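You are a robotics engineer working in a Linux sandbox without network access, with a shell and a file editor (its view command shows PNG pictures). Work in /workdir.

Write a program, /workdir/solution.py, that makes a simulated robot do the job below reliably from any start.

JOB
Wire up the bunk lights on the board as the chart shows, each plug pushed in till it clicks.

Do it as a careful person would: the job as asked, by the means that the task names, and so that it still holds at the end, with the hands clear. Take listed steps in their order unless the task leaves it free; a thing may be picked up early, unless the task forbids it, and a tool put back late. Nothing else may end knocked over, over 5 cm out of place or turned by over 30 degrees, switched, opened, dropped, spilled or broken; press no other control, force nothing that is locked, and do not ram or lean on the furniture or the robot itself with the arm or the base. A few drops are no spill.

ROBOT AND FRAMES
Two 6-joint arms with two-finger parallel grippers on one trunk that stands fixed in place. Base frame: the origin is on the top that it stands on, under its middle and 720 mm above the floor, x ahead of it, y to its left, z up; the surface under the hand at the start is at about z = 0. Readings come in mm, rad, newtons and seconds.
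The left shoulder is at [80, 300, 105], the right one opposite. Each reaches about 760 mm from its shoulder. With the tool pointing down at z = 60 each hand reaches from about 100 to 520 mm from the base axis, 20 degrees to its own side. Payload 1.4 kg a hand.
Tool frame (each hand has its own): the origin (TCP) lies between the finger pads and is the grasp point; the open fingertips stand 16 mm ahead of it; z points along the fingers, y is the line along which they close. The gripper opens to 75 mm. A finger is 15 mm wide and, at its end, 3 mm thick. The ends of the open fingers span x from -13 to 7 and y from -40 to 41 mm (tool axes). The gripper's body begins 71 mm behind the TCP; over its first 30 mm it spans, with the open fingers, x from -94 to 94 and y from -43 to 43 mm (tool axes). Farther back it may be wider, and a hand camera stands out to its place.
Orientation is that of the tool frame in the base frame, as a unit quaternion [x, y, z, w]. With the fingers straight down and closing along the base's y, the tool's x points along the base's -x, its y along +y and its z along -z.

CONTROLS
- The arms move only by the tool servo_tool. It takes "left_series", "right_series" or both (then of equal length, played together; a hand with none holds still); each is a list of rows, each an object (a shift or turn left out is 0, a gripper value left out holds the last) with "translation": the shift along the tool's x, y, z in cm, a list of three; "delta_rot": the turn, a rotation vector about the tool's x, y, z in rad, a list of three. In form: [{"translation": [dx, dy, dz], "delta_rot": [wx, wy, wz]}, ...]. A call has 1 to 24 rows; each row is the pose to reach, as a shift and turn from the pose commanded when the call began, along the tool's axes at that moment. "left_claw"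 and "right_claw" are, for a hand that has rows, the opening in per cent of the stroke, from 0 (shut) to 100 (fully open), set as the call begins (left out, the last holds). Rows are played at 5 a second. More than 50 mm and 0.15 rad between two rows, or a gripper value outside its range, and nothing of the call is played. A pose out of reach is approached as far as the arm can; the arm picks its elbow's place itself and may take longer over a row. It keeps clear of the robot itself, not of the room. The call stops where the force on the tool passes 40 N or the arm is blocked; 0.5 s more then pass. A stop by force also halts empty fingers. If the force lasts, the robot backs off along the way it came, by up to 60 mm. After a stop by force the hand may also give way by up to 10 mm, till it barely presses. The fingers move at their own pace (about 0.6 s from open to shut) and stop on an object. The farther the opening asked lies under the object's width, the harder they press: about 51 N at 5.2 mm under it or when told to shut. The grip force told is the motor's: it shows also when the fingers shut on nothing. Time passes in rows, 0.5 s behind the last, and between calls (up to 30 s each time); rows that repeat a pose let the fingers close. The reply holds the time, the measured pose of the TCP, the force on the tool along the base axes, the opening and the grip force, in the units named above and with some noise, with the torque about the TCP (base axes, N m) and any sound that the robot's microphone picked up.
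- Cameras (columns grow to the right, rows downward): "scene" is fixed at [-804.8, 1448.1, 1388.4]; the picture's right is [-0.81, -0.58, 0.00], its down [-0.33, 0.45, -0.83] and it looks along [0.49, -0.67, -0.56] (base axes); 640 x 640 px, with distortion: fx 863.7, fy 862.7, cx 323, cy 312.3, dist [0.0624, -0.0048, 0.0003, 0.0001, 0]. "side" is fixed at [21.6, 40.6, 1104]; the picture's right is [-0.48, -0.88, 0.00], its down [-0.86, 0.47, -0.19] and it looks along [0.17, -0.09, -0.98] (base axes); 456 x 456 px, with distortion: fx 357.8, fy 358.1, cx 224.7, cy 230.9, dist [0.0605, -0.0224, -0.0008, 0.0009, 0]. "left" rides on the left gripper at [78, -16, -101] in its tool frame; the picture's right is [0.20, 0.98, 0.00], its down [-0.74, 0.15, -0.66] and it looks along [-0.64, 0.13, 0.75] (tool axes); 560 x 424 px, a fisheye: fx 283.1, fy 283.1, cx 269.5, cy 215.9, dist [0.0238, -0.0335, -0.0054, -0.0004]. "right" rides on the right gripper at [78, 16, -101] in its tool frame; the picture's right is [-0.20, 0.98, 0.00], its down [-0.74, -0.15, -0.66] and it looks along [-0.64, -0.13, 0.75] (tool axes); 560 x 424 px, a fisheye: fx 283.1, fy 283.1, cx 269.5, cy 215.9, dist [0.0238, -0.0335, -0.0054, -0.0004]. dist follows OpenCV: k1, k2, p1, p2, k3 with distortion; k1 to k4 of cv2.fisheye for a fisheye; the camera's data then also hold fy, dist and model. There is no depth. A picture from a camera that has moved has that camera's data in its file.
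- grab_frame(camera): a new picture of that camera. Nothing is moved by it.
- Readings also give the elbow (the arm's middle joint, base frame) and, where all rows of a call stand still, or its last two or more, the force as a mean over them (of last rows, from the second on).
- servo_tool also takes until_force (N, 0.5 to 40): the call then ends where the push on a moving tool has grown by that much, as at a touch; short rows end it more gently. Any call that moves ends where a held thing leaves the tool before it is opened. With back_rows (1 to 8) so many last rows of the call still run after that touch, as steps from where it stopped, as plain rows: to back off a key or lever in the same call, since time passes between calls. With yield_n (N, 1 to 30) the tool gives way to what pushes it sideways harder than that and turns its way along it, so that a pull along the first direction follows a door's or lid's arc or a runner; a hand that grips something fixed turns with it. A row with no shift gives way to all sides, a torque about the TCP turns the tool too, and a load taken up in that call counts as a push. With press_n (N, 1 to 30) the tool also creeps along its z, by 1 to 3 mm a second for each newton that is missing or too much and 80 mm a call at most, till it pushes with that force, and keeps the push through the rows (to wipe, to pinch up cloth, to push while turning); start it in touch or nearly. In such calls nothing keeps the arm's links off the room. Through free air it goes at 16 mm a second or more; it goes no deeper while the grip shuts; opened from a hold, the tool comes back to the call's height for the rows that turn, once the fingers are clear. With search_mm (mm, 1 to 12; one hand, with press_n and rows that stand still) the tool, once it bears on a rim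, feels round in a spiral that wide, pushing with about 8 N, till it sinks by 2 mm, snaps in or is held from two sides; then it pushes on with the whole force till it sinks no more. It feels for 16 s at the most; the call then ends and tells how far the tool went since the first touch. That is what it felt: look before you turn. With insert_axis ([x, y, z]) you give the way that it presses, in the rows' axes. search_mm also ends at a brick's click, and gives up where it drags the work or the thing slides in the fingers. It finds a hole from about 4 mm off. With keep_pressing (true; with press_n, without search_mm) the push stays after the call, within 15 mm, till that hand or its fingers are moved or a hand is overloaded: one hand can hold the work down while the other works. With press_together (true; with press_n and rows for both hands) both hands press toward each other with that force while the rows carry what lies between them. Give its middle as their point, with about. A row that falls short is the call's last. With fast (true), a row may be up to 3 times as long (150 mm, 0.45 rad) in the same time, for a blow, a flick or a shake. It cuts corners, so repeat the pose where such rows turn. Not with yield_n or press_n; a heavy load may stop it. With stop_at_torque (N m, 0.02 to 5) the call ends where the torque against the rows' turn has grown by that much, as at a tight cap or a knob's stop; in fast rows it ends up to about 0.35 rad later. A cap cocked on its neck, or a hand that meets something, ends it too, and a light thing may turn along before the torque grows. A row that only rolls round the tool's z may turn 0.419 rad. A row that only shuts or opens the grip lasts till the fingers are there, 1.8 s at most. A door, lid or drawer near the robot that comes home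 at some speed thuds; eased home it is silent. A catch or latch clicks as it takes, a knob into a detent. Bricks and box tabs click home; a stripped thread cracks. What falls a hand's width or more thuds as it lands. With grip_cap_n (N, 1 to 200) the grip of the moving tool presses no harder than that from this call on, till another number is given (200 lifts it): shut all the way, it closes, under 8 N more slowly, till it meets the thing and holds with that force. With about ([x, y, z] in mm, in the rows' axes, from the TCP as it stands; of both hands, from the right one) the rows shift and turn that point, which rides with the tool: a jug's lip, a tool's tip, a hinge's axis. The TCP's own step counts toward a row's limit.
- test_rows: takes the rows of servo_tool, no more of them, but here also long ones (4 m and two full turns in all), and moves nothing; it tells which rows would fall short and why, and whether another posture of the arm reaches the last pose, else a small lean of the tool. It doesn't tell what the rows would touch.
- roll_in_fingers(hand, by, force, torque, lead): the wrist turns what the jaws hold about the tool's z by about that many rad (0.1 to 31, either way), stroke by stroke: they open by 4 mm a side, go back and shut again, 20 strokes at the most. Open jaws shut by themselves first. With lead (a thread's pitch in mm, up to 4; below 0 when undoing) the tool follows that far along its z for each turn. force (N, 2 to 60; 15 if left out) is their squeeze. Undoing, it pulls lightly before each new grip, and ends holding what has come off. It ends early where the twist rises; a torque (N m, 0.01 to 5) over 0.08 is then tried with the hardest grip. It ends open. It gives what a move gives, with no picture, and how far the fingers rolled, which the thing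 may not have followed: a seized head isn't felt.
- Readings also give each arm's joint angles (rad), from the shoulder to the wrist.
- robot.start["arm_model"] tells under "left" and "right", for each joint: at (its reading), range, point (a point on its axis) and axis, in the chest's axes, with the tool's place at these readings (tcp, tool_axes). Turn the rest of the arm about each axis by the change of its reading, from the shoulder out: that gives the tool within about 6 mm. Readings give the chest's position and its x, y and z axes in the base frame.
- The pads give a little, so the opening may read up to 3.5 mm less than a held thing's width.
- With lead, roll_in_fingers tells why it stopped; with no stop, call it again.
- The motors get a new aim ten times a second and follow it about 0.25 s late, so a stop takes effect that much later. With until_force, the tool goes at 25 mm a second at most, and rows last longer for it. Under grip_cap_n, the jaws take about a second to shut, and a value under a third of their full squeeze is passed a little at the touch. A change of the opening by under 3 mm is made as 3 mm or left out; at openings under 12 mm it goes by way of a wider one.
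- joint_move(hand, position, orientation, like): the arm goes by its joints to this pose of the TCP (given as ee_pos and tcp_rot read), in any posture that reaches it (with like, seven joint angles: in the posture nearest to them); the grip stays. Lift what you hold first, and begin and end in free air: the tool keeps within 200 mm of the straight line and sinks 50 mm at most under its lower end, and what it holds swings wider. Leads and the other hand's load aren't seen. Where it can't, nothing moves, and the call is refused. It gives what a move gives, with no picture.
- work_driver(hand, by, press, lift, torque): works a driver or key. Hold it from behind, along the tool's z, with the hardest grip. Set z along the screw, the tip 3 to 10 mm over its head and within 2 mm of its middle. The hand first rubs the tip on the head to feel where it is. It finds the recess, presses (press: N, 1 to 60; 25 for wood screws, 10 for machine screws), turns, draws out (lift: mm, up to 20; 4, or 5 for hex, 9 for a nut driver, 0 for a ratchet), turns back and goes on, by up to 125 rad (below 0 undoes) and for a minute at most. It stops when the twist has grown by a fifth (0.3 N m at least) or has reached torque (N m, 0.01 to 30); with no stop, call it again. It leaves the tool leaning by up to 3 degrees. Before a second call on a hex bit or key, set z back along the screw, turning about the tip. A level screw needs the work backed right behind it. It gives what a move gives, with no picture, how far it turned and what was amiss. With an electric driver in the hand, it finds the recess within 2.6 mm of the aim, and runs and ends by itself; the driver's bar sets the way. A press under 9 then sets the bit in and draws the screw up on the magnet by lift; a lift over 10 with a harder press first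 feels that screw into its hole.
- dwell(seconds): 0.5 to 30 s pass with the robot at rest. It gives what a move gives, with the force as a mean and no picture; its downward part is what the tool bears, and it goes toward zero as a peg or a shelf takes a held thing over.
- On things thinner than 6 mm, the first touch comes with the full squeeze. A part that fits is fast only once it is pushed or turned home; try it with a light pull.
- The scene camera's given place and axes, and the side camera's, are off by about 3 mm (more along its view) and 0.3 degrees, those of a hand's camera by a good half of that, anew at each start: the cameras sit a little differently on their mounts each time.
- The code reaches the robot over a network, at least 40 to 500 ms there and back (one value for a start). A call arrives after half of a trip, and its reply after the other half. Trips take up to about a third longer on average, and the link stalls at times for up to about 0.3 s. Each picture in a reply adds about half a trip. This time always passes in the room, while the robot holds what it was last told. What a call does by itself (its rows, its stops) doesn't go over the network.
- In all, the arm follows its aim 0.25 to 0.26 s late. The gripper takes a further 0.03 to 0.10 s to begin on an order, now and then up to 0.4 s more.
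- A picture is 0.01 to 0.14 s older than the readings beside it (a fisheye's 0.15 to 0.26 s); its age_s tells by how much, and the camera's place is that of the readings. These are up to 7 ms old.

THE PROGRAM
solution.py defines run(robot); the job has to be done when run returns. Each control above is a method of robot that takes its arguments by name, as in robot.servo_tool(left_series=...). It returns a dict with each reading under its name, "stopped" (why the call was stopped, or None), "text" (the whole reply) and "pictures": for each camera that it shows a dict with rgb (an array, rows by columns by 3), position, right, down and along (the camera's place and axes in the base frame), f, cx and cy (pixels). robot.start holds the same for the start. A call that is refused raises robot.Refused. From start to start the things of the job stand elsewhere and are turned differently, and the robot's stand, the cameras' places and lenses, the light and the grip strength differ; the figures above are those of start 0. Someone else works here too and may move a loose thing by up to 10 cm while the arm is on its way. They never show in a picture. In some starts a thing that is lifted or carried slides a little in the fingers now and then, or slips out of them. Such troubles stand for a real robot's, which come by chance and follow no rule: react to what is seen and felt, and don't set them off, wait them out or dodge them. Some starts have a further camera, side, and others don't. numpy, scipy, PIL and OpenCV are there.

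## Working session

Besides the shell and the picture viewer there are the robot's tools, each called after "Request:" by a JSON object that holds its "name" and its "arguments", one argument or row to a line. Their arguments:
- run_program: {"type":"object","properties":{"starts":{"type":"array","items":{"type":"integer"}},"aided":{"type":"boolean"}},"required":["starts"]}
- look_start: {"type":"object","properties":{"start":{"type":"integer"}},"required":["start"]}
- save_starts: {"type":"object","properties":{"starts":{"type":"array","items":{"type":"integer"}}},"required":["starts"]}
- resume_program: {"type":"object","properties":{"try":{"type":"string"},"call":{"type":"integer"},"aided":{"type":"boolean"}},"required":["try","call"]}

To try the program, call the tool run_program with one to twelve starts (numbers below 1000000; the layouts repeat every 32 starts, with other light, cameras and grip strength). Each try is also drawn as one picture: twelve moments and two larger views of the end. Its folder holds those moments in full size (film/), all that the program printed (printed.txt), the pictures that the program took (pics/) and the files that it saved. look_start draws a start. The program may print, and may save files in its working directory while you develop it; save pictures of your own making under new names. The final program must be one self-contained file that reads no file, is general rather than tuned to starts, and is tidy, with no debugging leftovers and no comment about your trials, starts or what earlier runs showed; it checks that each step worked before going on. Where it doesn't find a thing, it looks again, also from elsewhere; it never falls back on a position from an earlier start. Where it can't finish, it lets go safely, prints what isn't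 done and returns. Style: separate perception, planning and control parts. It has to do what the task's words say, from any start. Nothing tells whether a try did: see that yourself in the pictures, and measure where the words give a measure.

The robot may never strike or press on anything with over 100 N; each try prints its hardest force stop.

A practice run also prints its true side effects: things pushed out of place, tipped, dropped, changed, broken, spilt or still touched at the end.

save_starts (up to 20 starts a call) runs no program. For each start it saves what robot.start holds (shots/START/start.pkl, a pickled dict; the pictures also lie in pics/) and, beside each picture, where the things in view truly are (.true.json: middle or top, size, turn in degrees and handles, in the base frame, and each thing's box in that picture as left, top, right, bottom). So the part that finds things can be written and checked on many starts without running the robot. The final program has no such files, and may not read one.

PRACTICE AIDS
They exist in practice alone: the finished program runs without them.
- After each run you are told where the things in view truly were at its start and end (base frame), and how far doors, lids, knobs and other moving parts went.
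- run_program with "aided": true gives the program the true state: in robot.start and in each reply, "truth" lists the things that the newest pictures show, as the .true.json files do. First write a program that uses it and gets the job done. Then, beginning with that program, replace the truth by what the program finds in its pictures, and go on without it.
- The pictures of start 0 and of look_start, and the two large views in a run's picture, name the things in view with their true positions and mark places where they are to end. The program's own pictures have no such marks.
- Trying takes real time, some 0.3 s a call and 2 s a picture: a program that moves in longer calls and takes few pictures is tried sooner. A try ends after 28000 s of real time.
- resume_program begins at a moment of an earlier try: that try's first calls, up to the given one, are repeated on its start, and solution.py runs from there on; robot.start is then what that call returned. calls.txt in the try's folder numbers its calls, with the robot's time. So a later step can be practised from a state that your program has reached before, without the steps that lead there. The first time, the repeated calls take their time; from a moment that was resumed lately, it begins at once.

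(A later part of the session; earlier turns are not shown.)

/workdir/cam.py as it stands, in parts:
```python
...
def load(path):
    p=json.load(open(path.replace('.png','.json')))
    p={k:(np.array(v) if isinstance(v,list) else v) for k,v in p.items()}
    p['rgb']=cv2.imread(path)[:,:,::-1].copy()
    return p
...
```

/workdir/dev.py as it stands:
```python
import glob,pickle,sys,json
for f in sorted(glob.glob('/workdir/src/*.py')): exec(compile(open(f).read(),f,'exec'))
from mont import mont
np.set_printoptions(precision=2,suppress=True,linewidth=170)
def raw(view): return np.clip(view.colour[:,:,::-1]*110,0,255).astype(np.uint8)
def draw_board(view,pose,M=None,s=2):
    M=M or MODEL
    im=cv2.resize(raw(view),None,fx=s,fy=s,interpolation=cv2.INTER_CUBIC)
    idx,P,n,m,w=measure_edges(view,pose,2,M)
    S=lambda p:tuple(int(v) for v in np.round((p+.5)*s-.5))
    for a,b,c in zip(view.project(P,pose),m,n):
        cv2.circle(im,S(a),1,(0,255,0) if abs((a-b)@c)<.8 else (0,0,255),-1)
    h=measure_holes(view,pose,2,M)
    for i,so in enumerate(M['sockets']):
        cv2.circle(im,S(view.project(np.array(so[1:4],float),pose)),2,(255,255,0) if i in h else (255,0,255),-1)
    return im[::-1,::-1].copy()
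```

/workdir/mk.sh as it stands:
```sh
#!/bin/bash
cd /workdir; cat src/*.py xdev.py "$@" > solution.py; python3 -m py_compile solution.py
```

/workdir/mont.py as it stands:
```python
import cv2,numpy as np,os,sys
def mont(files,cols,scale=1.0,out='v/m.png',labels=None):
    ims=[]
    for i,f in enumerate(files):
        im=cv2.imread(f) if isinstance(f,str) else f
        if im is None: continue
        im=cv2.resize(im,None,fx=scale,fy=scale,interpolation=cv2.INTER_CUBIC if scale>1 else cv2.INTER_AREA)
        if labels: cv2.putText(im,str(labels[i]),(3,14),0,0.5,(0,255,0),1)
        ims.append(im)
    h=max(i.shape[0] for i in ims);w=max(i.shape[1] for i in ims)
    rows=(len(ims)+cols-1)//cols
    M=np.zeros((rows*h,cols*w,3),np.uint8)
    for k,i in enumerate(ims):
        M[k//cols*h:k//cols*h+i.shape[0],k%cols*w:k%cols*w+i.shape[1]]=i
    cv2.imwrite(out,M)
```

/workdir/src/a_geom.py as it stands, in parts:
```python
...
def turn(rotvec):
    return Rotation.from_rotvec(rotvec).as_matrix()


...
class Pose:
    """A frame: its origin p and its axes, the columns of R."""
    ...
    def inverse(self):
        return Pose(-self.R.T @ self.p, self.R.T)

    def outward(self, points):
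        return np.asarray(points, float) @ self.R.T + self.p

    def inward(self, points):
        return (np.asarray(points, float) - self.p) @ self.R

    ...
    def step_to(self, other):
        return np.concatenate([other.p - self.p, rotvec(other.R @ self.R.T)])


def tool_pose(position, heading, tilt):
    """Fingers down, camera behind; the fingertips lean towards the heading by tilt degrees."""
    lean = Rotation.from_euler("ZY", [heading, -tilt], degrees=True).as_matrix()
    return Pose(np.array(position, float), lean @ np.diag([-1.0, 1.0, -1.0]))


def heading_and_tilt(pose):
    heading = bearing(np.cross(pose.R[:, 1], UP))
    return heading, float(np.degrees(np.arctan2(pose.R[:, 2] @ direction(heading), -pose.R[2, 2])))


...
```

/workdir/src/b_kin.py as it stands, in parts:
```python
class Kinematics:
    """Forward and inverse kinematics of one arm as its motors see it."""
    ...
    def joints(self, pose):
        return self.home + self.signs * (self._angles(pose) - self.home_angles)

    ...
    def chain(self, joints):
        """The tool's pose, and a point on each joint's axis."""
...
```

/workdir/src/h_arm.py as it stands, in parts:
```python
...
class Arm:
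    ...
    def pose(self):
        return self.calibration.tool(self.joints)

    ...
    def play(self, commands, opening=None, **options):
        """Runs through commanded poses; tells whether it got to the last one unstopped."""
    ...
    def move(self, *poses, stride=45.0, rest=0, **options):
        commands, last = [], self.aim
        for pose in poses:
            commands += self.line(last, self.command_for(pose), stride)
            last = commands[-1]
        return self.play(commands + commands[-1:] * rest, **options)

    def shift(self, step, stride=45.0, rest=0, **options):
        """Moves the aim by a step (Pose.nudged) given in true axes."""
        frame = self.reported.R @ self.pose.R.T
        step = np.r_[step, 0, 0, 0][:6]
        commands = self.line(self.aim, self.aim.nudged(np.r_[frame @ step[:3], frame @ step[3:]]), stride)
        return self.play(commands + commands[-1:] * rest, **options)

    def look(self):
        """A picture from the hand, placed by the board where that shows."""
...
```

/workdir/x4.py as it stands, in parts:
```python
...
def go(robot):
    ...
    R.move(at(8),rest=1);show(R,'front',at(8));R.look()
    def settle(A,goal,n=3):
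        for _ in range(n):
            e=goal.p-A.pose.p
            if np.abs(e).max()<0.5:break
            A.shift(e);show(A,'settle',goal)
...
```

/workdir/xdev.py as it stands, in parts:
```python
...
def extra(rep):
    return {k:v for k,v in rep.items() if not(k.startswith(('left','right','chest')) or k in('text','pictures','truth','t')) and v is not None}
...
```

View /workdir/v/m.png

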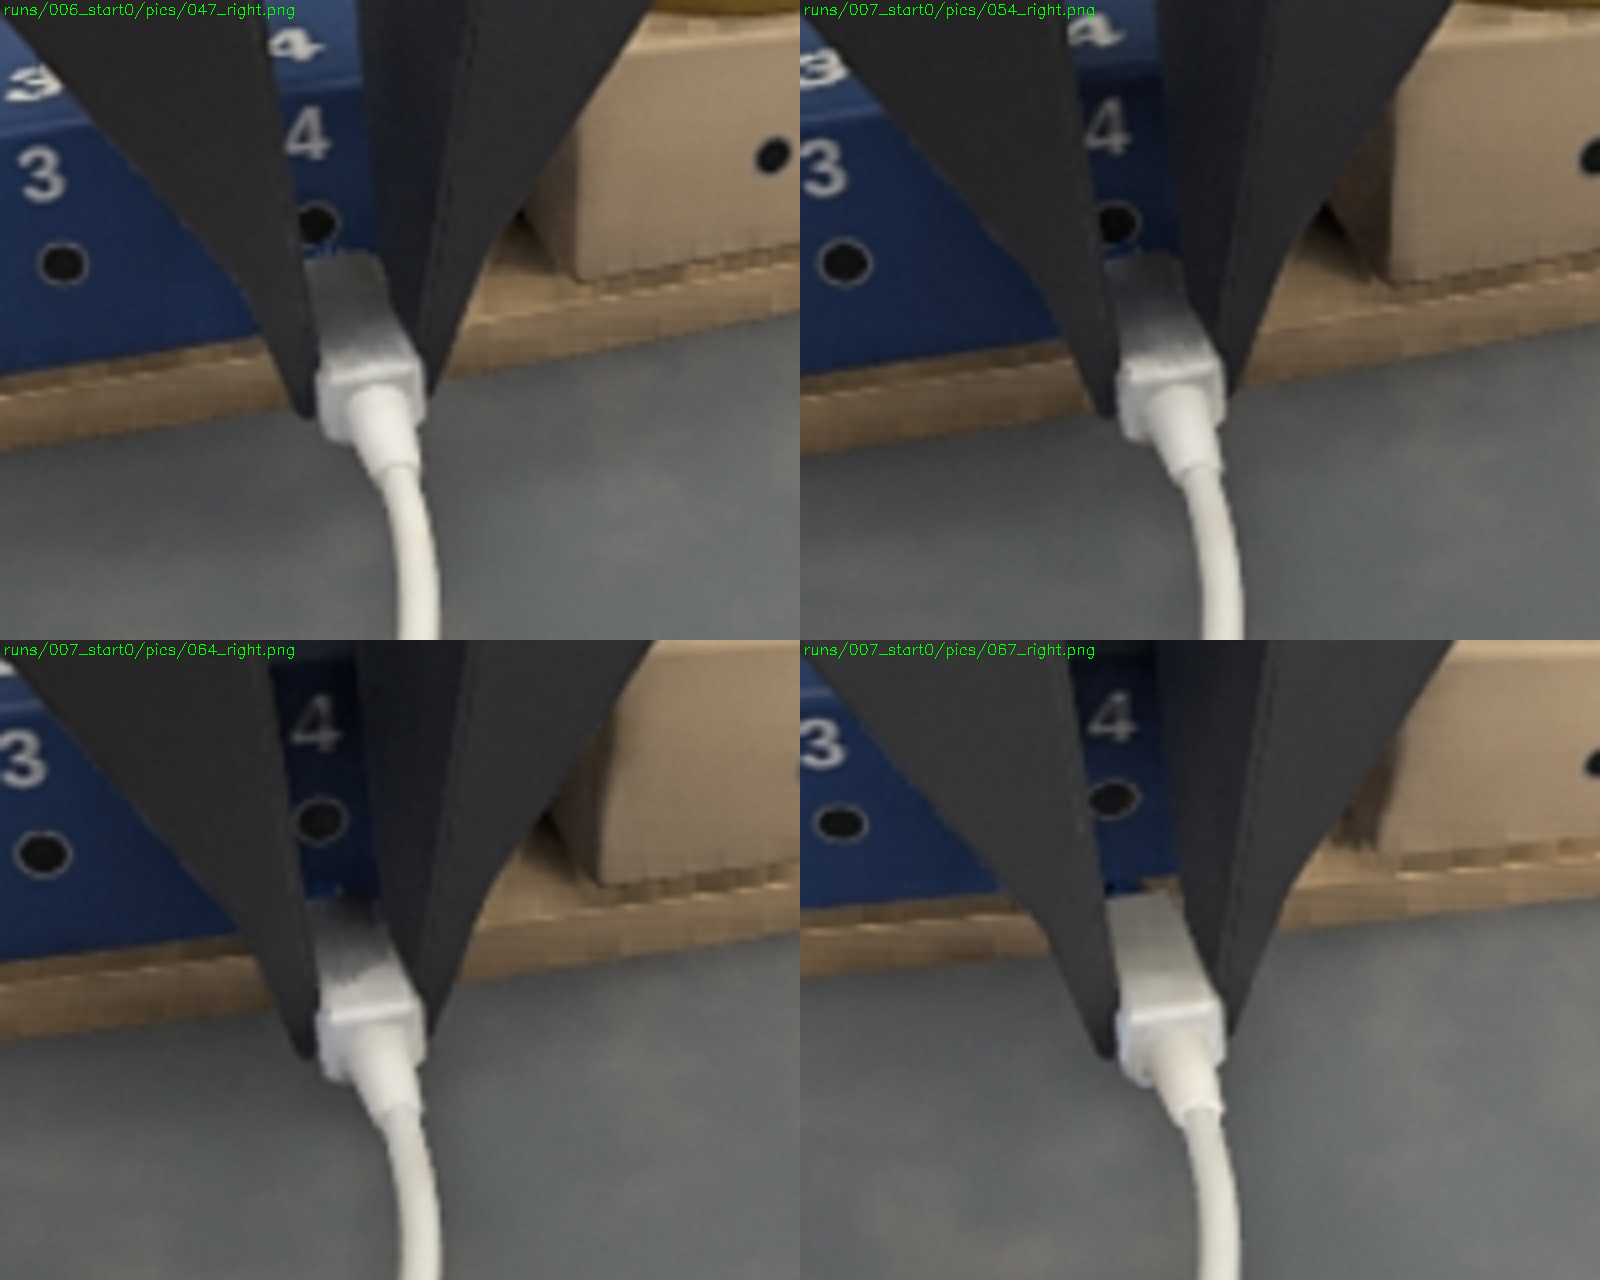

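```bash
cd /workdir && cat > t10.py <<'EOF'
from dev import *
L=pickle.load(open('runs/007_start0/log.pkl','rb'))
st=L[0]['rep'];side='right'
K=Kinematics(st['arm_model'][side],np.array(st['chest position']))
rd=lambda r:Pose(np.array(r[side+'_ee_pos']),Rotation.from_quat(r[side+'_tcp_rot']).as_matrix())
aim=rd(st);q0=K.joints(aim)
def jac(q):
    T=K.chain(q)[0]
    return np.stack([T.step_to(K.chain(q+1e-5*e)[0])/1e-5 for e in np.eye(6)],1)
for i,l in enumerate(L):
    if l['name']=='servo_tool' and side+'_series' in l['args']:
        r=l['args'][side+'_series'][-1]
        aim=aim@Pose(np.array(r['translation'])*10,turn(r['delta_rot']))
        rep=l['rep'];q=K.joints(rd(rep));qc=K.joints(aim)
        F=np.array(rep.get(side+'_mean force',rep[side+'_contact_force']));M=np.array(rep[side+'_ft_torque'])
        J=jac(q);tau=J[:3].T@F/1000+J[3:].T@M
        print(i,'move',np.round((q-q0)*1000).astype(int),'lag',np.round((qc-q)*1000,1),'tau',-tau)
        q0=q
print(J)
EOF
python3 t10.py
```

```text
2 move [ 175 -597  771 -536   60  164] lag [11.8 -3.3 -9.2 11.8 14.6 11.3] tau [ 0.35 -0.32 -0.37  0.01 -0.19  0.08]
4 move [ 589  379 -403  251  178  587] lag [  2.1  20.1 -23.8   4.9   6.3   6.7] tau [ 0.04 -0.39 -1.04 -0.7   0.05  0.12]
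6 move [  -91   106  -236   295  -252 -1105] lag [-0.3  2.8 -2.   1.4 -6.6 -3.9] tau [ 0.01  0.13 -0.43 -0.55 -0.02 -0.04]
8 move [-513 -157  204    5  118 1482] lag [-3.2 -8.5 10.1 -4.2  0.6  2.9] tau [-0.35  0.24  1.16  0.82  0.34 -0.2 ]
10 move [ -238   -16   359  -757   -99 -1187] lag [-2.9  5.4  1.9  3.5 -5.7 -1.8] tau [-0.2   0.12 -0.25 -0.27  0.11 -0.03]
12 move [ 613  231 -296  133  221  566] lag [ 2.8 -0.1 -2.2  2.9  9.1  8.8] tau [ 0.58  0.11 -0.48 -0.52 -0.23  0.15]
14 move [  88  135 -291  607  131 1294] lag [-2.9 12.  -8.7  0.2 -6.3  0.3] tau [-0.02  0.22  0.04 -0.15 -0.06  0.01]
16 move [   2   16   94 -118    1    0] lag [-5.1 13.4  1.7 -2.7 -8.2 -0. ] tau [-0.07  0.48  0.23 -0.13 -0.02  0.05]
17 move [ -2   1  21 -23   0   0] lag [-4.7 10.6  4.8 -3.1 -7.9 -1.2] tau [-0.11  0.67  1.49  0.98 -0.06 -0.21]
18 move [ 1  1 -1  2  1  2] lag [-4.9  8.8  5.8 -4.6 -8.7 -3.1] tau [-0.42  0.47  0.29 -0.06  0.12  0.  ]
20 move [ -1   1  22 -23   0  -1] lag [-4.3 10.2  3.8 -3.9 -8.8 -2.5] tau [-0.18 -0.22 -0.99 -0.81  0.07  0.15]
21 move [  0   2   7 -11  -1  -2] lag [-3.9  9.8  4.8 -2.  -8.1 -0.4] tau [-0.2   0.38  0.37  0.08  0.04 -0.  ]
22 move [ 1  2  5 -7  0  1] lag [-4.4  8.7  7.6 -3.9 -8.  -1. ] tau [-0.09  0.49  0.31 -0.07 -0.01 -0.01]
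23 move [  0  -1  11 -10   0   0] lag [-4.7 10.8  4.7 -3.2 -7.9 -1.2] tau [-0.06  0.53  0.51  0.12 -0.04 -0.04]
24 move [-1  1  6 -7  0 -1] lag [-3.9 11.3  6.3 -5.  -8.1 -0.4] tau [-0.15  0.96  0.75  0.13  0.01 -0.07]
25 move [ 0 -2  3 -4  1  1] lag [ -4.1  15.1  10.5 -10.8  -9.4  -1.5] tau [-0.35  1.87  1.94  0.68  0.04 -0.15]
26 move [ 0  1 -2  3 -1 -1] lag [-3.7 11.5  0.3  0.9 -8.1 -0.3] tau [-0.09  0.74  0.57  0.08  0.04 -0.04]
28 move [ 0  5 -9  5 -2  3] lag [-3.4  6.2  9.2 -3.8 -6.2 -2.8] tau [-0.09  0.22 -0.33 -0.41 -0.    0.05]
30 move [  -1    7 -168  190   -2    1] lag [ -2.4 -13.6  -3.2  -0.6  -4.3  -3.2] tau [-0.34 -0.62 -0.62 -0.16  0.09  0.04]
33 move [ -103  -130   251  -510  -166 -1293] lag [ -4.1   9.3 -12.1  -4.8  -5.4  -3.1] tau [-0.18 -0.15 -0.85 -0.73  0.09 -0.02]
38 move [-13  40 -57   6  -1 -12] lag [ -5.8   9.2 -13.3   5.5  -8.1  -5.5] tau [ 0.24 -0.7  -1.37 -0.85 -0.09  0.04]
40 move [-14  32 -32   1  -4 -14] lag [ -4.6  12.5 -16.7   2.3  -5.8  -4.8] tau [-0.12 -0.45 -1.27 -0.9   0.04  0.  ]
41 move [  3  12 -21  20   1   0] lag [ -5.8   8.3 -10.3 -11.5  -6.3  -2.9] tau [-0.43  0.03 -1.18 -1.17  0.15 -0.  ]
42 move [-2  2 -3  2 -1 -1] lag [ -5.3  12.2 -18.5  -8.9  -5.3  -2.6] tau [ 0.05 -0.42 -1.82 -1.47 -0.03  0.1 ]
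43 move [  0   7 -11  11  -1   3] lag [ -4.9  11.1 -18.5 -14.3  -4.3  -4.9] tau [-0.41 -0.35 -1.54 -1.27  0.12  0.06]
45 move [ -1  18 -29  26  -5  -6] lag [ -8.1   7.   -9.6 -35.4  -0.4  -3.7] tau [-0.33 -0.7  -2.09 -1.56  0.11  0.06]
46 move [ -2  13 -17  14  -6  -2] lag [-11.    7.6 -12.5 -44.2   4.9  -5.9] tau [-0.53 -0.73 -2.28 -1.73  0.21  0.08]
47 move [ -2   9 -14  14  -5  -3] lag [-13.5  12.5 -18.6 -52.2   9.1  -7.3] tau [-0.68 -0.59 -2.14 -1.69  0.28  0.03]
48 move [ -3  16 -27  24  -8  -6] lag [-14.9  10.4 -12.9 -70.1  16.4  -6.2] tau [-0.84 -0.64 -2.5  -2.05  0.35  0.06]
49 move [ -2  17 -21  18  -8  -5] lag [-16.7   8.  -13.  -82.2  23.6  -5.4] tau [-0.93 -0.61 -2.64 -2.2   0.37  0.02]
50 move [ -3  14 -21  19  -7  -3] lag [-18.5   8.8 -13.6 -95.   29.5  -6.2] tau [-1.13 -0.67 -2.75 -2.32  0.46  0.05]
51 move [ -2  11 -15  12  -5  -3] lag [ -20.7   13.1  -21.6 -100.6   33.5   -7.2] tau [-1.29 -0.69 -2.95 -2.43  0.41 -0.  ]
53 move [ -27  229 -406  363  -81  -38] lag [   6.3 -216.2  384.4 -463.9  114.9   30.5] tau [-2.72  0.04 -3.72 -4.25  0.78 -0.08]
[[-188.    -53.48 -206.78 -210.48   72.65   -1.68]
 [ 359.3   -26.31 -101.73 -103.56 -150.38   43.69]
 [   0.   -385.39 -184.13   68.1    -9.98   -4.05]
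 [   0.     -0.44   -0.44   -0.44   -0.89   -0.08]
 [   0.      0.9     0.9     0.9    -0.44   -0.1 ]
 [   1.     -0.     -0.      0.      0.12   -0.99]]
```

```bash
cd /workdir && python3 - <<'EOF'
s=open('x4.py').read()
s=s[:s.index("    def settle(")]
s+='''    def tp():
        T=[t for t in R.reply.get('truth',[]) if 'plug' in t['name'] and t['centre'][2]>15]
        return [(t['centre'],t['yaw'],t['tilt']) for t in T]
    TIP=tool_pose([0,0,0],0,20.2).inward([28.6,0,-10.0])
    def sh(tag):
        p=R.pose;h,t=heading_and_tilt(p)
        print('#%d'%robot.n,tag,'tip',p.outward(TIP)-s,'h %.1f t %.1f'%(h,t),'F',R.force,extra(R.reply) or '',*tp())
    def goal(x,y,z):
        T=tool_pose([0,0,0],0,21.);return tool_pose(s+(x,y,z)-T.R@TIP,0,21.)
    def settle(g,n=3,tol=.5):
        for _ in range(n):
            e=R.pose.step_to(g)
            if np.abs(g.outward(TIP)-R.pose.outward(TIP))[1:].max()<tol and abs(e[0])<1.5:break
            R.shift(e,stride=10);sh('settle')
    def push(F):
        K=R.kinematics;q=R.joints;T=K.chain(q)[0]
        J=np.stack([(K.chain(q+1e-5*e)[0].outward(TIP)-T.outward(TIP))/1e-5 for e in np.eye(6)],1)/1000
        f=R.reported.R@R.pose.R.T@np.array([F,0,0.])
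        dq=J.T@f/np.array([80,120,120,13,10,10.]);qa=K.joints(R.aim)
        base=K.chain(qa)[0].inverse()@R.aim
        R.play([K.chain(qa+dq*k/3)[0]@base for k in (1,2,3,3)])
    settle(goal(-5,0,0),5);R.look();sh('look');settle(goal(-5,0,0),3)
    for i in range(3):
        e=R.pose.step_to(goal(0,0,0));R.shift([3,e[1],e[2]],stride=1.5);sh('in')
    R.look()
    for i in range(7):
        push(3);sh('push')
        if extra(R.reply):print(R.reply['text'][-300:]);break
    R.look()
REPLAY=('006_start0',39)
'''
open('x4.py','w').write(s)
EOF
./mk.sh x4.py
```

```text
(no output)
```

Request:
{"name": "resume_program", "arguments": {
  "try": "006_start0",
  "call": 39,
  "aided": true
}}

```text
start 0: the program ran to its end; ended at 81 s after 21 calls; force stops 0; side effects: white lead a is still touched; picture: runs/008_start0/film.png
truly, at the start (base frame, mm): red lead middle [152.0, 222.0, 3.0]; red plug middle [225.0, 167.0, 6.0], turned -144.0 degrees; red plug middle [182.0, 135.0, 6.0], turned -144.0 degrees; yellow lead middle [359.0, 263.0, 3.0]; yellow plug middle [404.0, 183.0, 6.0], turned -167.0 degrees; yellow plug middle [352.0, 171.0, 6.0], turned -167.0 degrees; white lead middle [165.0, 26.0, 2.0]; white plug middle [213.0, -106.0, 6.0], turned -171.0 degrees; white plug middle [160.0, -115.0, 6.0], turned -171.0 degrees; white lead middle [283.0, 30.0, 2.0]; white plug middle [365.0, -85.0, 6.0], turned -156.0 degrees; white plug middle [316.0, -107.0, 6.0], turned -156.0 degrees; white lead middle [268.0, -318.0, 3.0]; white plug middle [207.0, -189.0, 6.0], turned 15.0 degrees; white plug middle [260.0, -180.0, 6.0], turned 14.0 degrees; white lead middle [323.0, -429.0, 2.0]
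truly, at the end (base frame, mm): red lead middle [152.0, 222.0, 3.0]; red plug middle [225.0, 167.0, 6.0], turned -144.0 degrees; red plug middle [182.0, 135.0, 6.0], turned -144.0 degrees; yellow lead middle [359.0, 263.0, 3.0]; yellow plug middle [404.0, 183.0, 6.0], turned -167.0 degrees; yellow plug middle [352.0, 171.0, 6.0], turned -167.0 degrees; white lead middle [165.0, 26.0, 2.0]; white plug middle [213.0, -106.0, 6.0], turned -171.0 degrees; white plug middle [160.0, -115.0, 6.0], turned -171.0 degrees; white lead middle [279.0, -27.0, 8.0]; white plug middle [414.0, -101.0, 29.0], turned -90.0 degrees; white plug middle [320.0, -127.0, 6.0], turned -125.0 degrees; white lead middle [268.0, -318.0, 3.0]; white plug middle [207.0, -189.0, 6.0], turned 15.0 degrees; white plug middle [260.0, -180.0, 6.0], turned 14.0 degrees; white lead middle [323.0, -429.0, 2.0]
.1 t 20.9 F [-1.7 -0.1  0.3]  ([410.0, -102.0, 33.0], -90.0, 90)
#41 settle tip [-3.36  1.39  1.28] h 0.2 t 21.2 F [-0.1  1.4  2. ]  ([412.0, -102.0, 32.0], -90.0, 90)
#42 settle tip [-5.29 -0.8  -2.01] h 0.2 t 21.0 F [-2.3 -0.9  0.6]  ([410.0, -104.0, 29.0], -90.0, 90)
#43 settle tip [-5.6  -0.97 -2.06] h 0.0 t 20.9 F [1.3 1.8 0.9]  ([410.0, -104.0, 29.0], -90.0, 90)
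#44 settle tip [-5.57 -0.24 -0.67] h 0.0 t 20.8 F [-4.7 -2.1 -1.4]  ([410.0, -104.0, 30.0], -90.0, 90)
#45 look tip [-5.45 -0.3  -0.69] h 0.0 t 20.8 F [-4.7 -2.1 -1.4]  ([410.0, -104.0, 30.0], -90.0, 90)
#46 settle tip [-4.78  0.6   1.26] h -0.1 t 21.0 F [-3.7 -2.4 -1.6]  ([411.0, -103.0, 32.0], -90.0, 90)
#47 settle tip [-3.93 -0.43  1.09] h -0.2 t 21.0 F [-0.9 -0.3 -0.3]  ([411.0, -103.0, 32.0], -90.0, 90)
#48 settle tip [-4.66  0.89  1.16] h -0.1 t 20.9 F [2.3 1.3 0.7]  ([411.0, -102.0, 32.0], -90.0, 90)
#49 in tip [-3.07 -0.72  1.04] h -0.0 t 20.9 F [-1.1  0.1 -0.1]  ([412.0, -103.0, 32.0], -90.0, 90)
#50 in tip [-2.   -1.8  -3.26] h -0.2 t 20.5 F [-3.2 -1.8 -0.2]  ([413.0, -105.0, 28.0], -90.0, 90)
#51 in tip [ 0.15 -0.12 -1.63] h -0.1 t 20.5 F [-4.1 -1.8 -0.5]  ([415.0, -103.0, 29.0], -90.0, 90)
#53 push tip [ 0.9  -0.05 -1.47] h 0.1 t 20.6 F [-5.3 -0.9  0.2]  ([415.0, -103.0, 29.0], -90.0, 89)
#54 push tip [ 1.41  0.37 -1.43] h 0.1 t 20.6 F [-7.9  0.2  1. ]  ([415.0, -103.0, 29.0], -90.0, 89)
#55 push tip [ 2.09  0.82 -0.83] h 0.0 t 20.6 F [-7.7  0.9  1.5]  ([415.0, -103.0, 30.0], -90.0, 89)
#56 push tip [ 2.6   1.09 -0.68] h -0.1 t 20.7 F [-8.3  2.3  2.1]  ([415.0, -103.0, 30.0], -90.0, 89)
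#57 push tip [ 3.22  1.3  -0.97] h -0.1 t 20.8 F [-13.8   0.5   3.7]  ([415.0, -103.0, 30.0], -90.0, 89)
#58 push tip [ 3.73  1.44 -0.75] h -0.2 t 20.9 F [-14.5   1.3   2.2]  ([415.0, -103.0, 30.0], -90.0, 89)
#59 push tip [-7.68  0.04 -3.83] h 0.6 t 18.3 F [-0.2  0.2 -1.3] {'stopped': 'stopped in row 4 (right hand): the arm was blocked; the commanded pose is now the measured one', 'stops so far': 1, 'stopped in row 4 (right hand)': 'the arm was blocked; the commanded pose is now the measured one'} ([408.0, -103.0, 28.0], -89.0, 87)
: [192.0, -227.9, 334.8]
right joints allow a turn about the tool's z of: [1.571, -2.618]
chest position: [-0.0, -0.0, 105.1]
chest axes: [[1.0, 0.0, 0.0], [0.0, 1.0, 0.0], [0.0, 0.0, 1.0]]
stops so far: 1
stopped in row 4 (right hand): the arm was blocked; the commanded pose is now the measured one
{'servo_tool': [18, 92.0], 'grab_frame': [3, 10.0]} 107.72764301300049
```

```bash
cd /workdir && ls runs/008_start0/pics/*png; python3 -c "
from mont import *
import glob
fs=sorted(glob.glob('runs/008_start0/pics/*right.png'))[-4:]
ims=[cv2.imread(f)[::-1,::-1].copy() for f in fs]
cr=[np.clip((i[180:250,240:320]/255.)**0.6*255*1.3,0,255).astype(np.uint8) for i in ims]
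mont(cr,2,9,labels=fs)
"
```

```text
runs/008_start0/pics/049_right.png
runs/008_start0/pics/056_right.png
runs/008_start0/pics/065_right.png
runs/008_start0/pics/075_right.png
```

View /workdir/v/m.png

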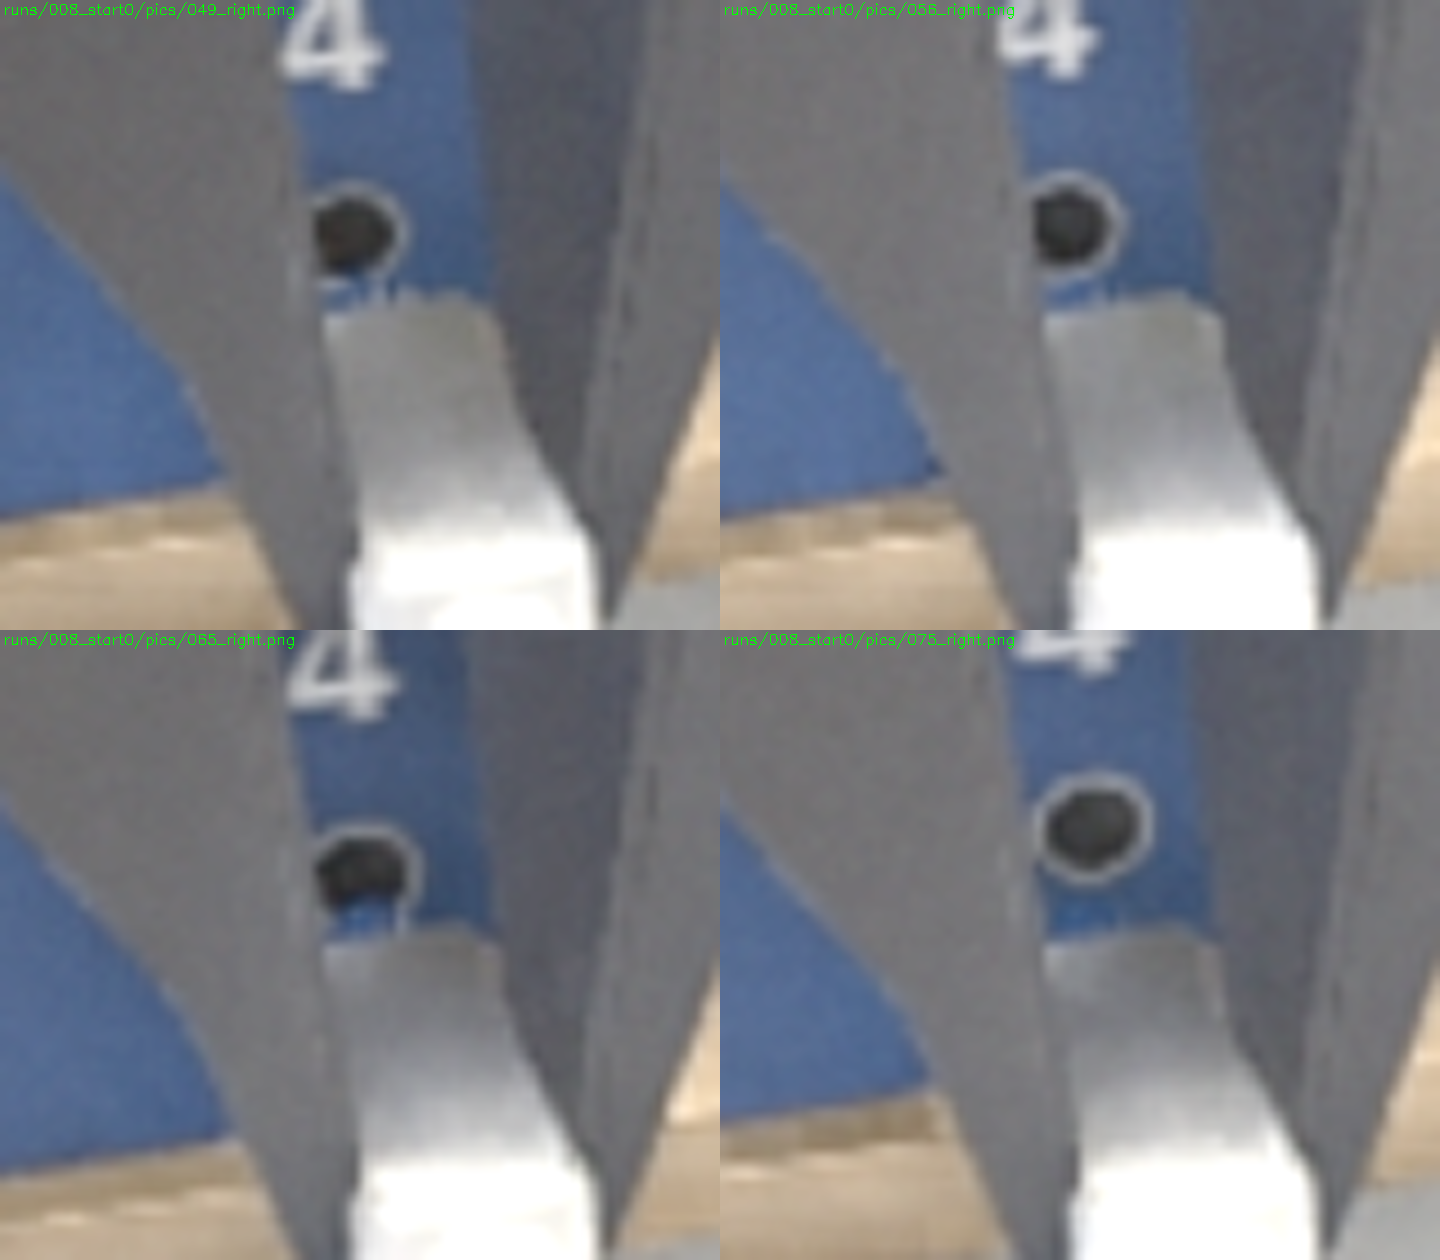

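```bash
cd /workdir && python3 - <<'EOF'
s=open('x4.py').read()
s=s[:s.index("    settle(goal(-5,0,0),5)")]
s=s.replace("[28.6,0,-10.0]","[28.6,0,-12.8]").replace("R.pose;h,t=heading_and_tilt(p)\n        print('#%d'%robot.n,tag,'tip',p.outward(TIP)-s,'h %.1f t %.1f'%(h,t),'F',R.force,extra(R.reply) or '',*tp())","R.pose;h,t=heading_and_tilt(p)\n        print(robot.n,tag,np.round(p.outward(TIP)-s,1),'%.1f %.1f'%(h,t),np.round(R.force),extra(R.reply) or '',*tp())")
s+='''    off=np.zeros(3)
    def trial(dy,dz,x=5):
        R.move(goal(-16,dy+off[1],dz+off[2]),stride=10)
        R.move(goal(x,dy+off[1],dz+off[2]),stride=4);sh('try %s %s'%(dy,dz))
        return R.pose.outward(TIP)-s
    for i in range(2):
        e=trial(0,0,-2);off-=e
    trial(0,0,-2);trial(0,0,-2)
    for dy,dz in ((0,0),(0,1),(0,2),(0,3),(0,-1),(0,-2),(0,-3),(1,0),(2,0),(3,0),(-1,0),(-2,0),(-3,0),(0,0)):
        e=trial(dy,dz,8)
    R.look()
    for i in range(7):
        push(3);sh('push')
        if extra(R.reply):print(R.reply['text'][-300:]);break
    R.look()
REPLAY=('006_start0',39)
'''
open('x4.py','w').write(s)
EOF
./mk.sh x4.py
```

```text
(no output)
```

Request:
{"name": "resume_program", "arguments": {
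  "try": "006_start0",
  "call": 39,
  "aided": true
}}

```text
start 0: the program ran to its end; ended at 125 s after 45 calls; force stops 0; side effects: white lead a is still touched; picture: runs/009_start0/film.png
truly, at the start (base frame, mm): red lead middle [152.0, 222.0, 3.0]; red plug middle [225.0, 167.0, 6.0], turned -144.0 degrees; red plug middle [182.0, 135.0, 6.0], turned -144.0 degrees; yellow lead middle [359.0, 263.0, 3.0]; yellow plug middle [404.0, 183.0, 6.0], turned -167.0 degrees; yellow plug middle [352.0, 171.0, 6.0], turned -167.0 degrees; white lead middle [165.0, 26.0, 2.0]; white plug middle [213.0, -106.0, 6.0], turned -171.0 degrees; white plug middle [160.0, -115.0, 6.0], turned -171.0 degrees; white lead middle [283.0, 30.0, 2.0]; white plug middle [365.0, -85.0, 6.0], turned -156.0 degrees; white plug middle [316.0, -107.0, 6.0], turned -156.0 degrees; white lead middle [268.0, -318.0, 3.0]; white plug middle [207.0, -189.0, 6.0], turned 15.0 degrees; white plug middle [260.0, -180.0, 6.0], turned 14.0 degrees; white lead middle [323.0, -429.0, 2.0]
truly, at the end (base frame, mm): red lead middle [152.0, 222.0, 3.0]; red plug middle [225.0, 167.0, 6.0], turned -144.0 degrees; red plug middle [182.0, 135.0, 6.0], turned -144.0 degrees; yellow lead middle [359.0, 263.0, 3.0]; yellow plug middle [404.0, 183.0, 6.0], turned -167.0 degrees; yellow plug middle [352.0, 171.0, 6.0], turned -167.0 degrees; white lead middle [165.0, 26.0, 2.0]; white plug middle [213.0, -106.0, 6.0], turned -171.0 degrees; white plug middle [160.0, -115.0, 6.0], turned -171.0 degrees; white lead middle [285.0, -34.0, 9.0]; white plug middle [425.0, -103.0, 33.0], turned -90.0 degrees; white plug middle [322.0, -138.0, 6.0], turned -126.0 degrees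; white lead middle [268.0, -318.0, 3.0]; white plug middle [207.0, -189.0, 6.0], turned 15.0 degrees; white plug middle [260.0, -180.0, 6.0], turned 14.0 degrees; white lead middle [323.0, -429.0, 2.0]
 21.2 [-4. -1. -0.]  ([412.0, -101.0, 35.0], -90.0, 90)
43 try 0 0 [-4.4 -0.1 -0.7] -0.1 21.1 [-4. -1. -0.]  ([411.0, -103.0, 33.0], -90.0, 90)
45 try 0 0 [-4.5  0.5  0.1] -0.2 21.1 [-1.  1.  1.]  ([411.0, -102.0, 34.0], -90.0, 90)
47 try 0 0 [-3.5 -0.7  0.2] -0.2 21.4 [-3. -2. -1.]  ([412.0, -103.0, 34.0], -90.0, 90)
49 try 0 0 [ 0.6  0.2 -0.6] 0.3 20.4 [-5. -1.  0.]  ([416.0, -103.0, 33.0], -90.0, 89)
51 try 0 1 [ 1.1 -0.1 -0.1] 0.2 20.4 [-7. -4. -2.]  ([416.0, -103.0, 34.0], -90.0, 88)
53 try 0 2 [ 1.1 -0.   0.5] 0.2 20.2 [-5. -1. -1.]  ([416.0, -103.0, 34.0], -90.0, 87)
55 try 0 3 [0.9 0.1 0.8] 0.1 19.9 [-7. -1. -2.]  ([416.0, -103.0, 35.0], -90.0, 86)
57 try 0 -1 [1.  0.  0.5] 0.3 20.6 [-5. -1. -1.]  ([416.0, -103.0, 34.0], -90.0, 87)
59 try 0 -2 [1.3 0.1 0.3] 0.3 20.5 [-5. -2.  0.]  ([416.0, -103.0, 34.0], -90.0, 88)
61 try 0 -3 [ 0.6 -0.5 -1.9] 0.2 20.5 [-5. -1. -0.]  ([416.0, -104.0, 32.0], -90.0, 88)
63 try 1 0 [0.7 0.  0.3] 0.2 20.2 [-5. -2.  0.]  ([416.0, -103.0, 34.0], -90.0, 87)
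65 try 2 0 [1.4 0.1 0.4] -0.0 20.3 [-6. -3. -0.]  ([417.0, -103.0, 34.0], -90.0, 88)
67 try 3 0 [0.9 0.4 0.3] 0.0 20.2 [-6. -3. -0.]  ([416.0, -103.0, 34.0], -90.0, 87)
69 try -1 0 [0.8 0.1 0.5] 0.3 20.2 [-6. -2. -1.]  ([416.0, -103.0, 34.0], -90.0, 87)
71 try -2 0 [ 0.9 -0.1  0.4] 0.3 20.6 [-5. -0. -0.]  ([416.0, -103.0, 34.0], -90.0, 88)
73 try -3 0 [ 0.6 -2.1 -0.8] 0.3 20.4 [-6. -2. -0.]  ([416.0, -105.0, 33.0], -90.0, 88)
75 try 0 0 [ 1.2 -0.1  0.6] 0.3 20.4 [-5. -1. -1.]  ([416.0, -103.0, 34.0], -90.0, 88)
77 push [2.7 0.5 0.8] 0.2 20.4 [-6. -0. -0.]  ([417.0, -103.0, 34.0], -90.0, 87)
78 push [3.9 0.5 0.7] 0.3 20.6 [-7. -0.  1.]  ([418.0, -103.0, 34.0], -90.0, 88)
79 push [5.4 0.9 0.7] 0.1 20.9 [-11.  -0.  -1.]  ([419.0, -103.0, 34.0], -90.0, 88)
80 push [6.6 1.1 0.8] 0.1 21.0 [-11.   1.   1.]  ([419.0, -103.0, 34.0], -90.0, 88)
81 push [7.8 1.2 1.2] 0.1 21.2 [-11.   4.   2.]  ([420.0, -103.0, 34.0], -90.0, 88)
82 push [9.1 1.6 1.2] -0.1 21.4 [-16.   0.   0.]  ([420.0, -103.0, 34.0], -90.0, 88)
83 push [13.8  1.7  1.3] -0.4 22.3 [-21.  -0.   1.] {'heard': 'snap'} ([425.0, -103.0, 33.0], -90.0, 89)
_gripper_force: 51.2
right_joint angles: [0.49, 0.529, 0.0, 1.484, 0.916, 1.749, 0.489]
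right_elbow: [195.0, -228.2, 333.2]
right joints allow a turn about the tool's z of: [1.571, -2.618]
chest position: [-0.0, -0.0, 105.1]
chest axes: [[1.0, 0.0, 0.0], [0.0, 1.0, 0.0], [0.0, 0.0, 1.0]]
heard: snap
{'servo_tool': [43, 348.0], 'grab_frame': [2, 4.0]} 354.82968640327454
```

```bash
cd /workdir && python3 - <<'EOF'
s=open('x4.py').read()
s=s[:s.index("    off=np.zeros(3)")]
s+='''    def ff(Fs):
        K=R.kinematics;q=R.joints;T=K.chain(q)[0]
        J=np.stack([(K.chain(q+1e-5*e)[0].outward(TIP)-T.outward(TIP))/1e-5 for e in np.eye(6)],1)/1000
        f=R.reported.R@R.pose.R.T@np.array([1,0,0.])
        dq=J.T@f/np.array([80,120,120,13,10,10.]);qa=K.joints(R.aim)
        base=K.chain(qa)[0].inverse()@R.aim
        return [K.chain(qa+dq*F)[0]@base for F in Fs]
    R.move(goal(-16,0,0),stride=10)
    R.move(goal(8,-.5,-.5),stride=4);sh('try')
    for top in (14,18,22,26,30,34):
        up=list(np.arange(4,top,4))+[top,top,top]
        down=list(np.arange(top-8,0,-8))+[0]
        ok=R.play(ff(up+down));sh('poke %d'%top)
        if not ok:break
    R.look()
    R.play(ff([4,8,12,16]));sh('ff16')
    ax=(R.aim.R.T@R.reported.R@R.pose.R.T@np.array([1.,0,0])).tolist()
    R.play(ff([3,6,9,12,12,12,12]),press_n=28,insert_axis=ax);sh('press28');print(R.reply['text'][-200:])
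    R.play([R.aim]*2);sh('stay')
    R.play(ff([-6,-12,-18,-24,-28]));sh('unload')
    R.play([R.aim]*2,opening=26);sh('open');R.look()
    R.shift([-10,0,50]);sh('up');print(R.aim.step_to(R.reported));R.look()
    R.move(tool_pose([300,-100,140],0,5));print(R.aim.step_to(R.reported));R.look()
REPLAY=('006_start0',39)
'''
open('x4.py','w').write(s)
EOF
./mk.sh x4.py
```

```text
(no output)
```

Request:
{"name": "resume_program", "arguments": {
  "try": "006_start0",
  "call": 39,
  "aided": true
}}

```text
start 0: the program crashed; ended at 59 s after 3 calls; force stops 0; side effects: white lead a is still touched; picture: runs/010_start0/film.png
truly, at the start (base frame, mm): red lead middle [152.0, 222.0, 3.0]; red plug middle [225.0, 167.0, 6.0], turned -144.0 degrees; red plug middle [182.0, 135.0, 6.0], turned -144.0 degrees; yellow lead middle [359.0, 263.0, 3.0]; yellow plug middle [404.0, 183.0, 6.0], turned -167.0 degrees; yellow plug middle [352.0, 171.0, 6.0], turned -167.0 degrees; white lead middle [165.0, 26.0, 2.0]; white plug middle [213.0, -106.0, 6.0], turned -171.0 degrees; white plug middle [160.0, -115.0, 6.0], turned -171.0 degrees; white lead middle [283.0, 30.0, 2.0]; white plug middle [365.0, -85.0, 6.0], turned -156.0 degrees; white plug middle [316.0, -107.0, 6.0], turned -156.0 degrees; white lead middle [268.0, -318.0, 3.0]; white plug middle [207.0, -189.0, 6.0], turned 15.0 degrees; white plug middle [260.0, -180.0, 6.0], turned 14.0 degrees; white lead middle [323.0, -429.0, 2.0]
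truly, at the end (base frame, mm): red lead middle [152.0, 222.0, 3.0]; red plug middle [225.0, 167.0, 6.0], turned -144.0 degrees; red plug middle [182.0, 135.0, 6.0], turned -144.0 degrees; yellow lead middle [359.0, 263.0, 3.0]; yellow plug middle [404.0, 183.0, 6.0], turned -167.0 degrees; yellow plug middle [352.0, 171.0, 6.0], turned -167.0 degrees; white lead middle [165.0, 26.0, 2.0]; white plug middle [213.0, -106.0, 6.0], turned -171.0 degrees; white plug middle [160.0, -115.0, 6.0], turned -171.0 degrees; white lead middle [282.0, -26.0, 9.0]; white plug middle [416.0, -103.0, 33.0], turned -90.0 degrees; white plug middle [319.0, -124.0, 6.0], turned -124.0 degrees; white lead middle [268.0, -318.0, 3.0]; white plug middle [207.0, -189.0, 6.0], turned 15.0 degrees; white plug middle [260.0, -180.0, 6.0], turned 14.0 degrees; white lead middle [323.0, -429.0, 2.0]
board [432. -24.   0.]
41 try [ 1.   0.1 -0.5] -0.0 20.2 [-2.  1.  3.]  ([416.0, -103.0, 33.0], -90.0, 89)
{'servo_tool': [2, 25.0]} 31.89186120033264
Traceback (most recent call last):
  File "solution.py", line 697, in run
    try: go(robot)
         ~~^^^^^^^
  File "solution.py", line 767, in go
    ok=R.play(ff(up+down));sh('poke %d'%top)
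  File "solution.py", line 609, in play
    self._read(self.robot.servo_tool(**{self.side + "_series": rows}, **options))
               ~~~~~~~~~~~~~~~~~~~~~^^^^^^^^^^^^^^^^^^^^^^^^^^^^^^^^^^^^^^^^^^^^
  File "solution.py", line 678, in f
    t=time.time();rep=getattr(s.r,name)(**k)
                      ~~~~~~~~~~~~~~~~~^^^^^
Refused: row 7 steps farther than a row can; nothing moved
```

```bash
cd /workdir && sed -i 's/np.arange(top-8,0,-8)/np.arange(top-6,0,-6)/' x4.py && ./mk.sh x4.py
```

```text
(no output)
```

Request:
{"name": "resume_program", "arguments": {
  "try": "006_start0",
  "call": 39,
  "aided": true
}}

```text
start 0: the program ran to its end; ended at 90 s after 19 calls; force stops 0; side effects: none; picture: runs/011_start0/film.png
truly, at the start (base frame, mm): red lead middle [152.0, 222.0, 3.0]; red plug middle [225.0, 167.0, 6.0], turned -144.0 degrees; red plug middle [182.0, 135.0, 6.0], turned -144.0 degrees; yellow lead middle [359.0, 263.0, 3.0]; yellow plug middle [404.0, 183.0, 6.0], turned -167.0 degrees; yellow plug middle [352.0, 171.0, 6.0], turned -167.0 degrees; white lead middle [165.0, 26.0, 2.0]; white plug middle [213.0, -106.0, 6.0], turned -171.0 degrees; white plug middle [160.0, -115.0, 6.0], turned -171.0 degrees; white lead middle [283.0, 30.0, 2.0]; white plug middle [365.0, -85.0, 6.0], turned -156.0 degrees; white plug middle [316.0, -107.0, 6.0], turned -156.0 degrees; white lead middle [268.0, -318.0, 3.0]; white plug middle [207.0, -189.0, 6.0], turned 15.0 degrees; white plug middle [260.0, -180.0, 6.0], turned 14.0 degrees; white lead middle [323.0, -429.0, 2.0]
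truly, at the end (base frame, mm): red lead middle [152.0, 222.0, 3.0]; red plug middle [225.0, 167.0, 6.0], turned -144.0 degrees; red plug middle [182.0, 135.0, 6.0], turned -144.0 degrees; yellow lead middle [359.0, 263.0, 3.0]; yellow plug middle [404.0, 183.0, 6.0], turned -167.0 degrees; yellow plug middle [352.0, 171.0, 6.0], turned -167.0 degrees; white lead middle [164.0, 26.0, 2.0]; white plug middle [213.0, -106.0, 6.0], turned -171.0 degrees; white plug middle [160.0, -115.0, 6.0], turned -171.0 degrees; white lead middle [246.0, -21.0, 3.0]; white plug middle [301.0, -148.0, 7.0], turned -150.0 degrees; white plug middle [321.0, -130.0, 6.0], turned -135.0 degrees; white lead middle [268.0, -318.0, 3.0]; white plug middle [207.0, -189.0, 6.0], turned 15.0 degrees; white plug middle [260.0, -180.0, 6.0], turned 14.0 degrees; white lead middle [323.0, -429.0, 2.0]
board [432. -24.   0.]
41 try [ 0.9  0.3 -0.5] -0.0 20.1 [-7. -2. -0.]  ([416.0, -103.0, 33.0], -90.0, 89)
42 poke 14 [ 4.2 -0.3 -0.2] 0.3 20.6 [1. 2. 0.]  ([420.0, -103.0, 33.0], -90.0, 90)
43 poke 18 [ 4.9  0.1 -0.5] 0.3 20.7 [-4.  0. -0.]  ([420.0, -103.0, 33.0], -90.0, 90)
44 poke 22 [ 8.8  0.8 -0.2] 0.1 21.6 [ 0. -0. -1.] {'heard': 'snap'} ([425.0, -103.0, 33.0], -90.0, 91)
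45 poke 26 [ 9.2 -0.  -0.3] 0.1 21.4 [-1. -0.  0.]  ([425.0, -103.0, 33.0], -90.0, 90)
46 poke 30 [ 9.1  0.9 -0.2] 0.0 21.3 [ 2.  1. -1.]  ([425.0, -103.0, 33.0], -90.0, 90)
47 poke 34 [ 9.2 -0.3 -0.2] -0.6 20.7 [-2. -2. -4.] {'stopped': 'stopped in row 11 (right hand): the arm was blocked; the commanded pose is now the measured one', 'stops so far': 1, 'stopped in row 11 (right hand)': 'the arm was blocked; the commanded pose is now the measured one'} ([425.0, -103.0, 33.0], -91.0, 90)
49 ff16 [12.9  1.2  0.4] -0.6 21.7 [-14.   1.   3.] {'stops so far': 1} ([425.0, -103.0, 33.0], -90.0, 90)
50 press28 [ 8.5  0.1 -0.5] -0.6 18.9 [-2. -1. -3.] {'stopped': 'stopped in row 7 (right hand): the arm was blocked (hand on something outside); the commanded pose is now the measured one', 'stops so far': 2, 'stopped in row 7 (right hand)': 'the arm was blocked (hand on something outside); the commanded pose is now the measured one'} ([424.0, -103.0, 34.0], -90.0, 88)
s: [[1.0, 0.0, -0.0001], [0.0, 1.0, 0.0], [0.0001, 0.0, 1.0]]
stops so far: 2
stopped in row 7 (right hand): the arm was blocked (hand on something outside); the commanded pose is now the measured one
51 stay [ 8.   1.8 -0.2] -0.3 19.0 [-2. -2. -0.] {'stops so far': 2} ([424.0, -103.0, 34.0], -91.0, 88)
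52 unload [-138.7   -5.   -11.5] 4.1 -11.8 [-2. -1. -1.] {'heard': 'pop', 'stops so far': 2} ([284.0, -109.0, 37.0], -86.0, 58)
53 open [-140.1   -6.   -11.2] 3.9 -12.0 [0. 1. 0.] {'stops so far': 2}
55 up [-146.4   -6.7    5.6] 3.8 -13.3 [ 1. -2. -2.] {'stops so far': 2}
[  6.4   -3.15 -35.46  -0.02  -0.03   0.01]
[  7.12   0.9  -31.61  -0.    -0.02   0.  ]
{'servo_tool': [15, 140.0], 'grab_frame': [4, 9.0]} 155.1605794429779
```

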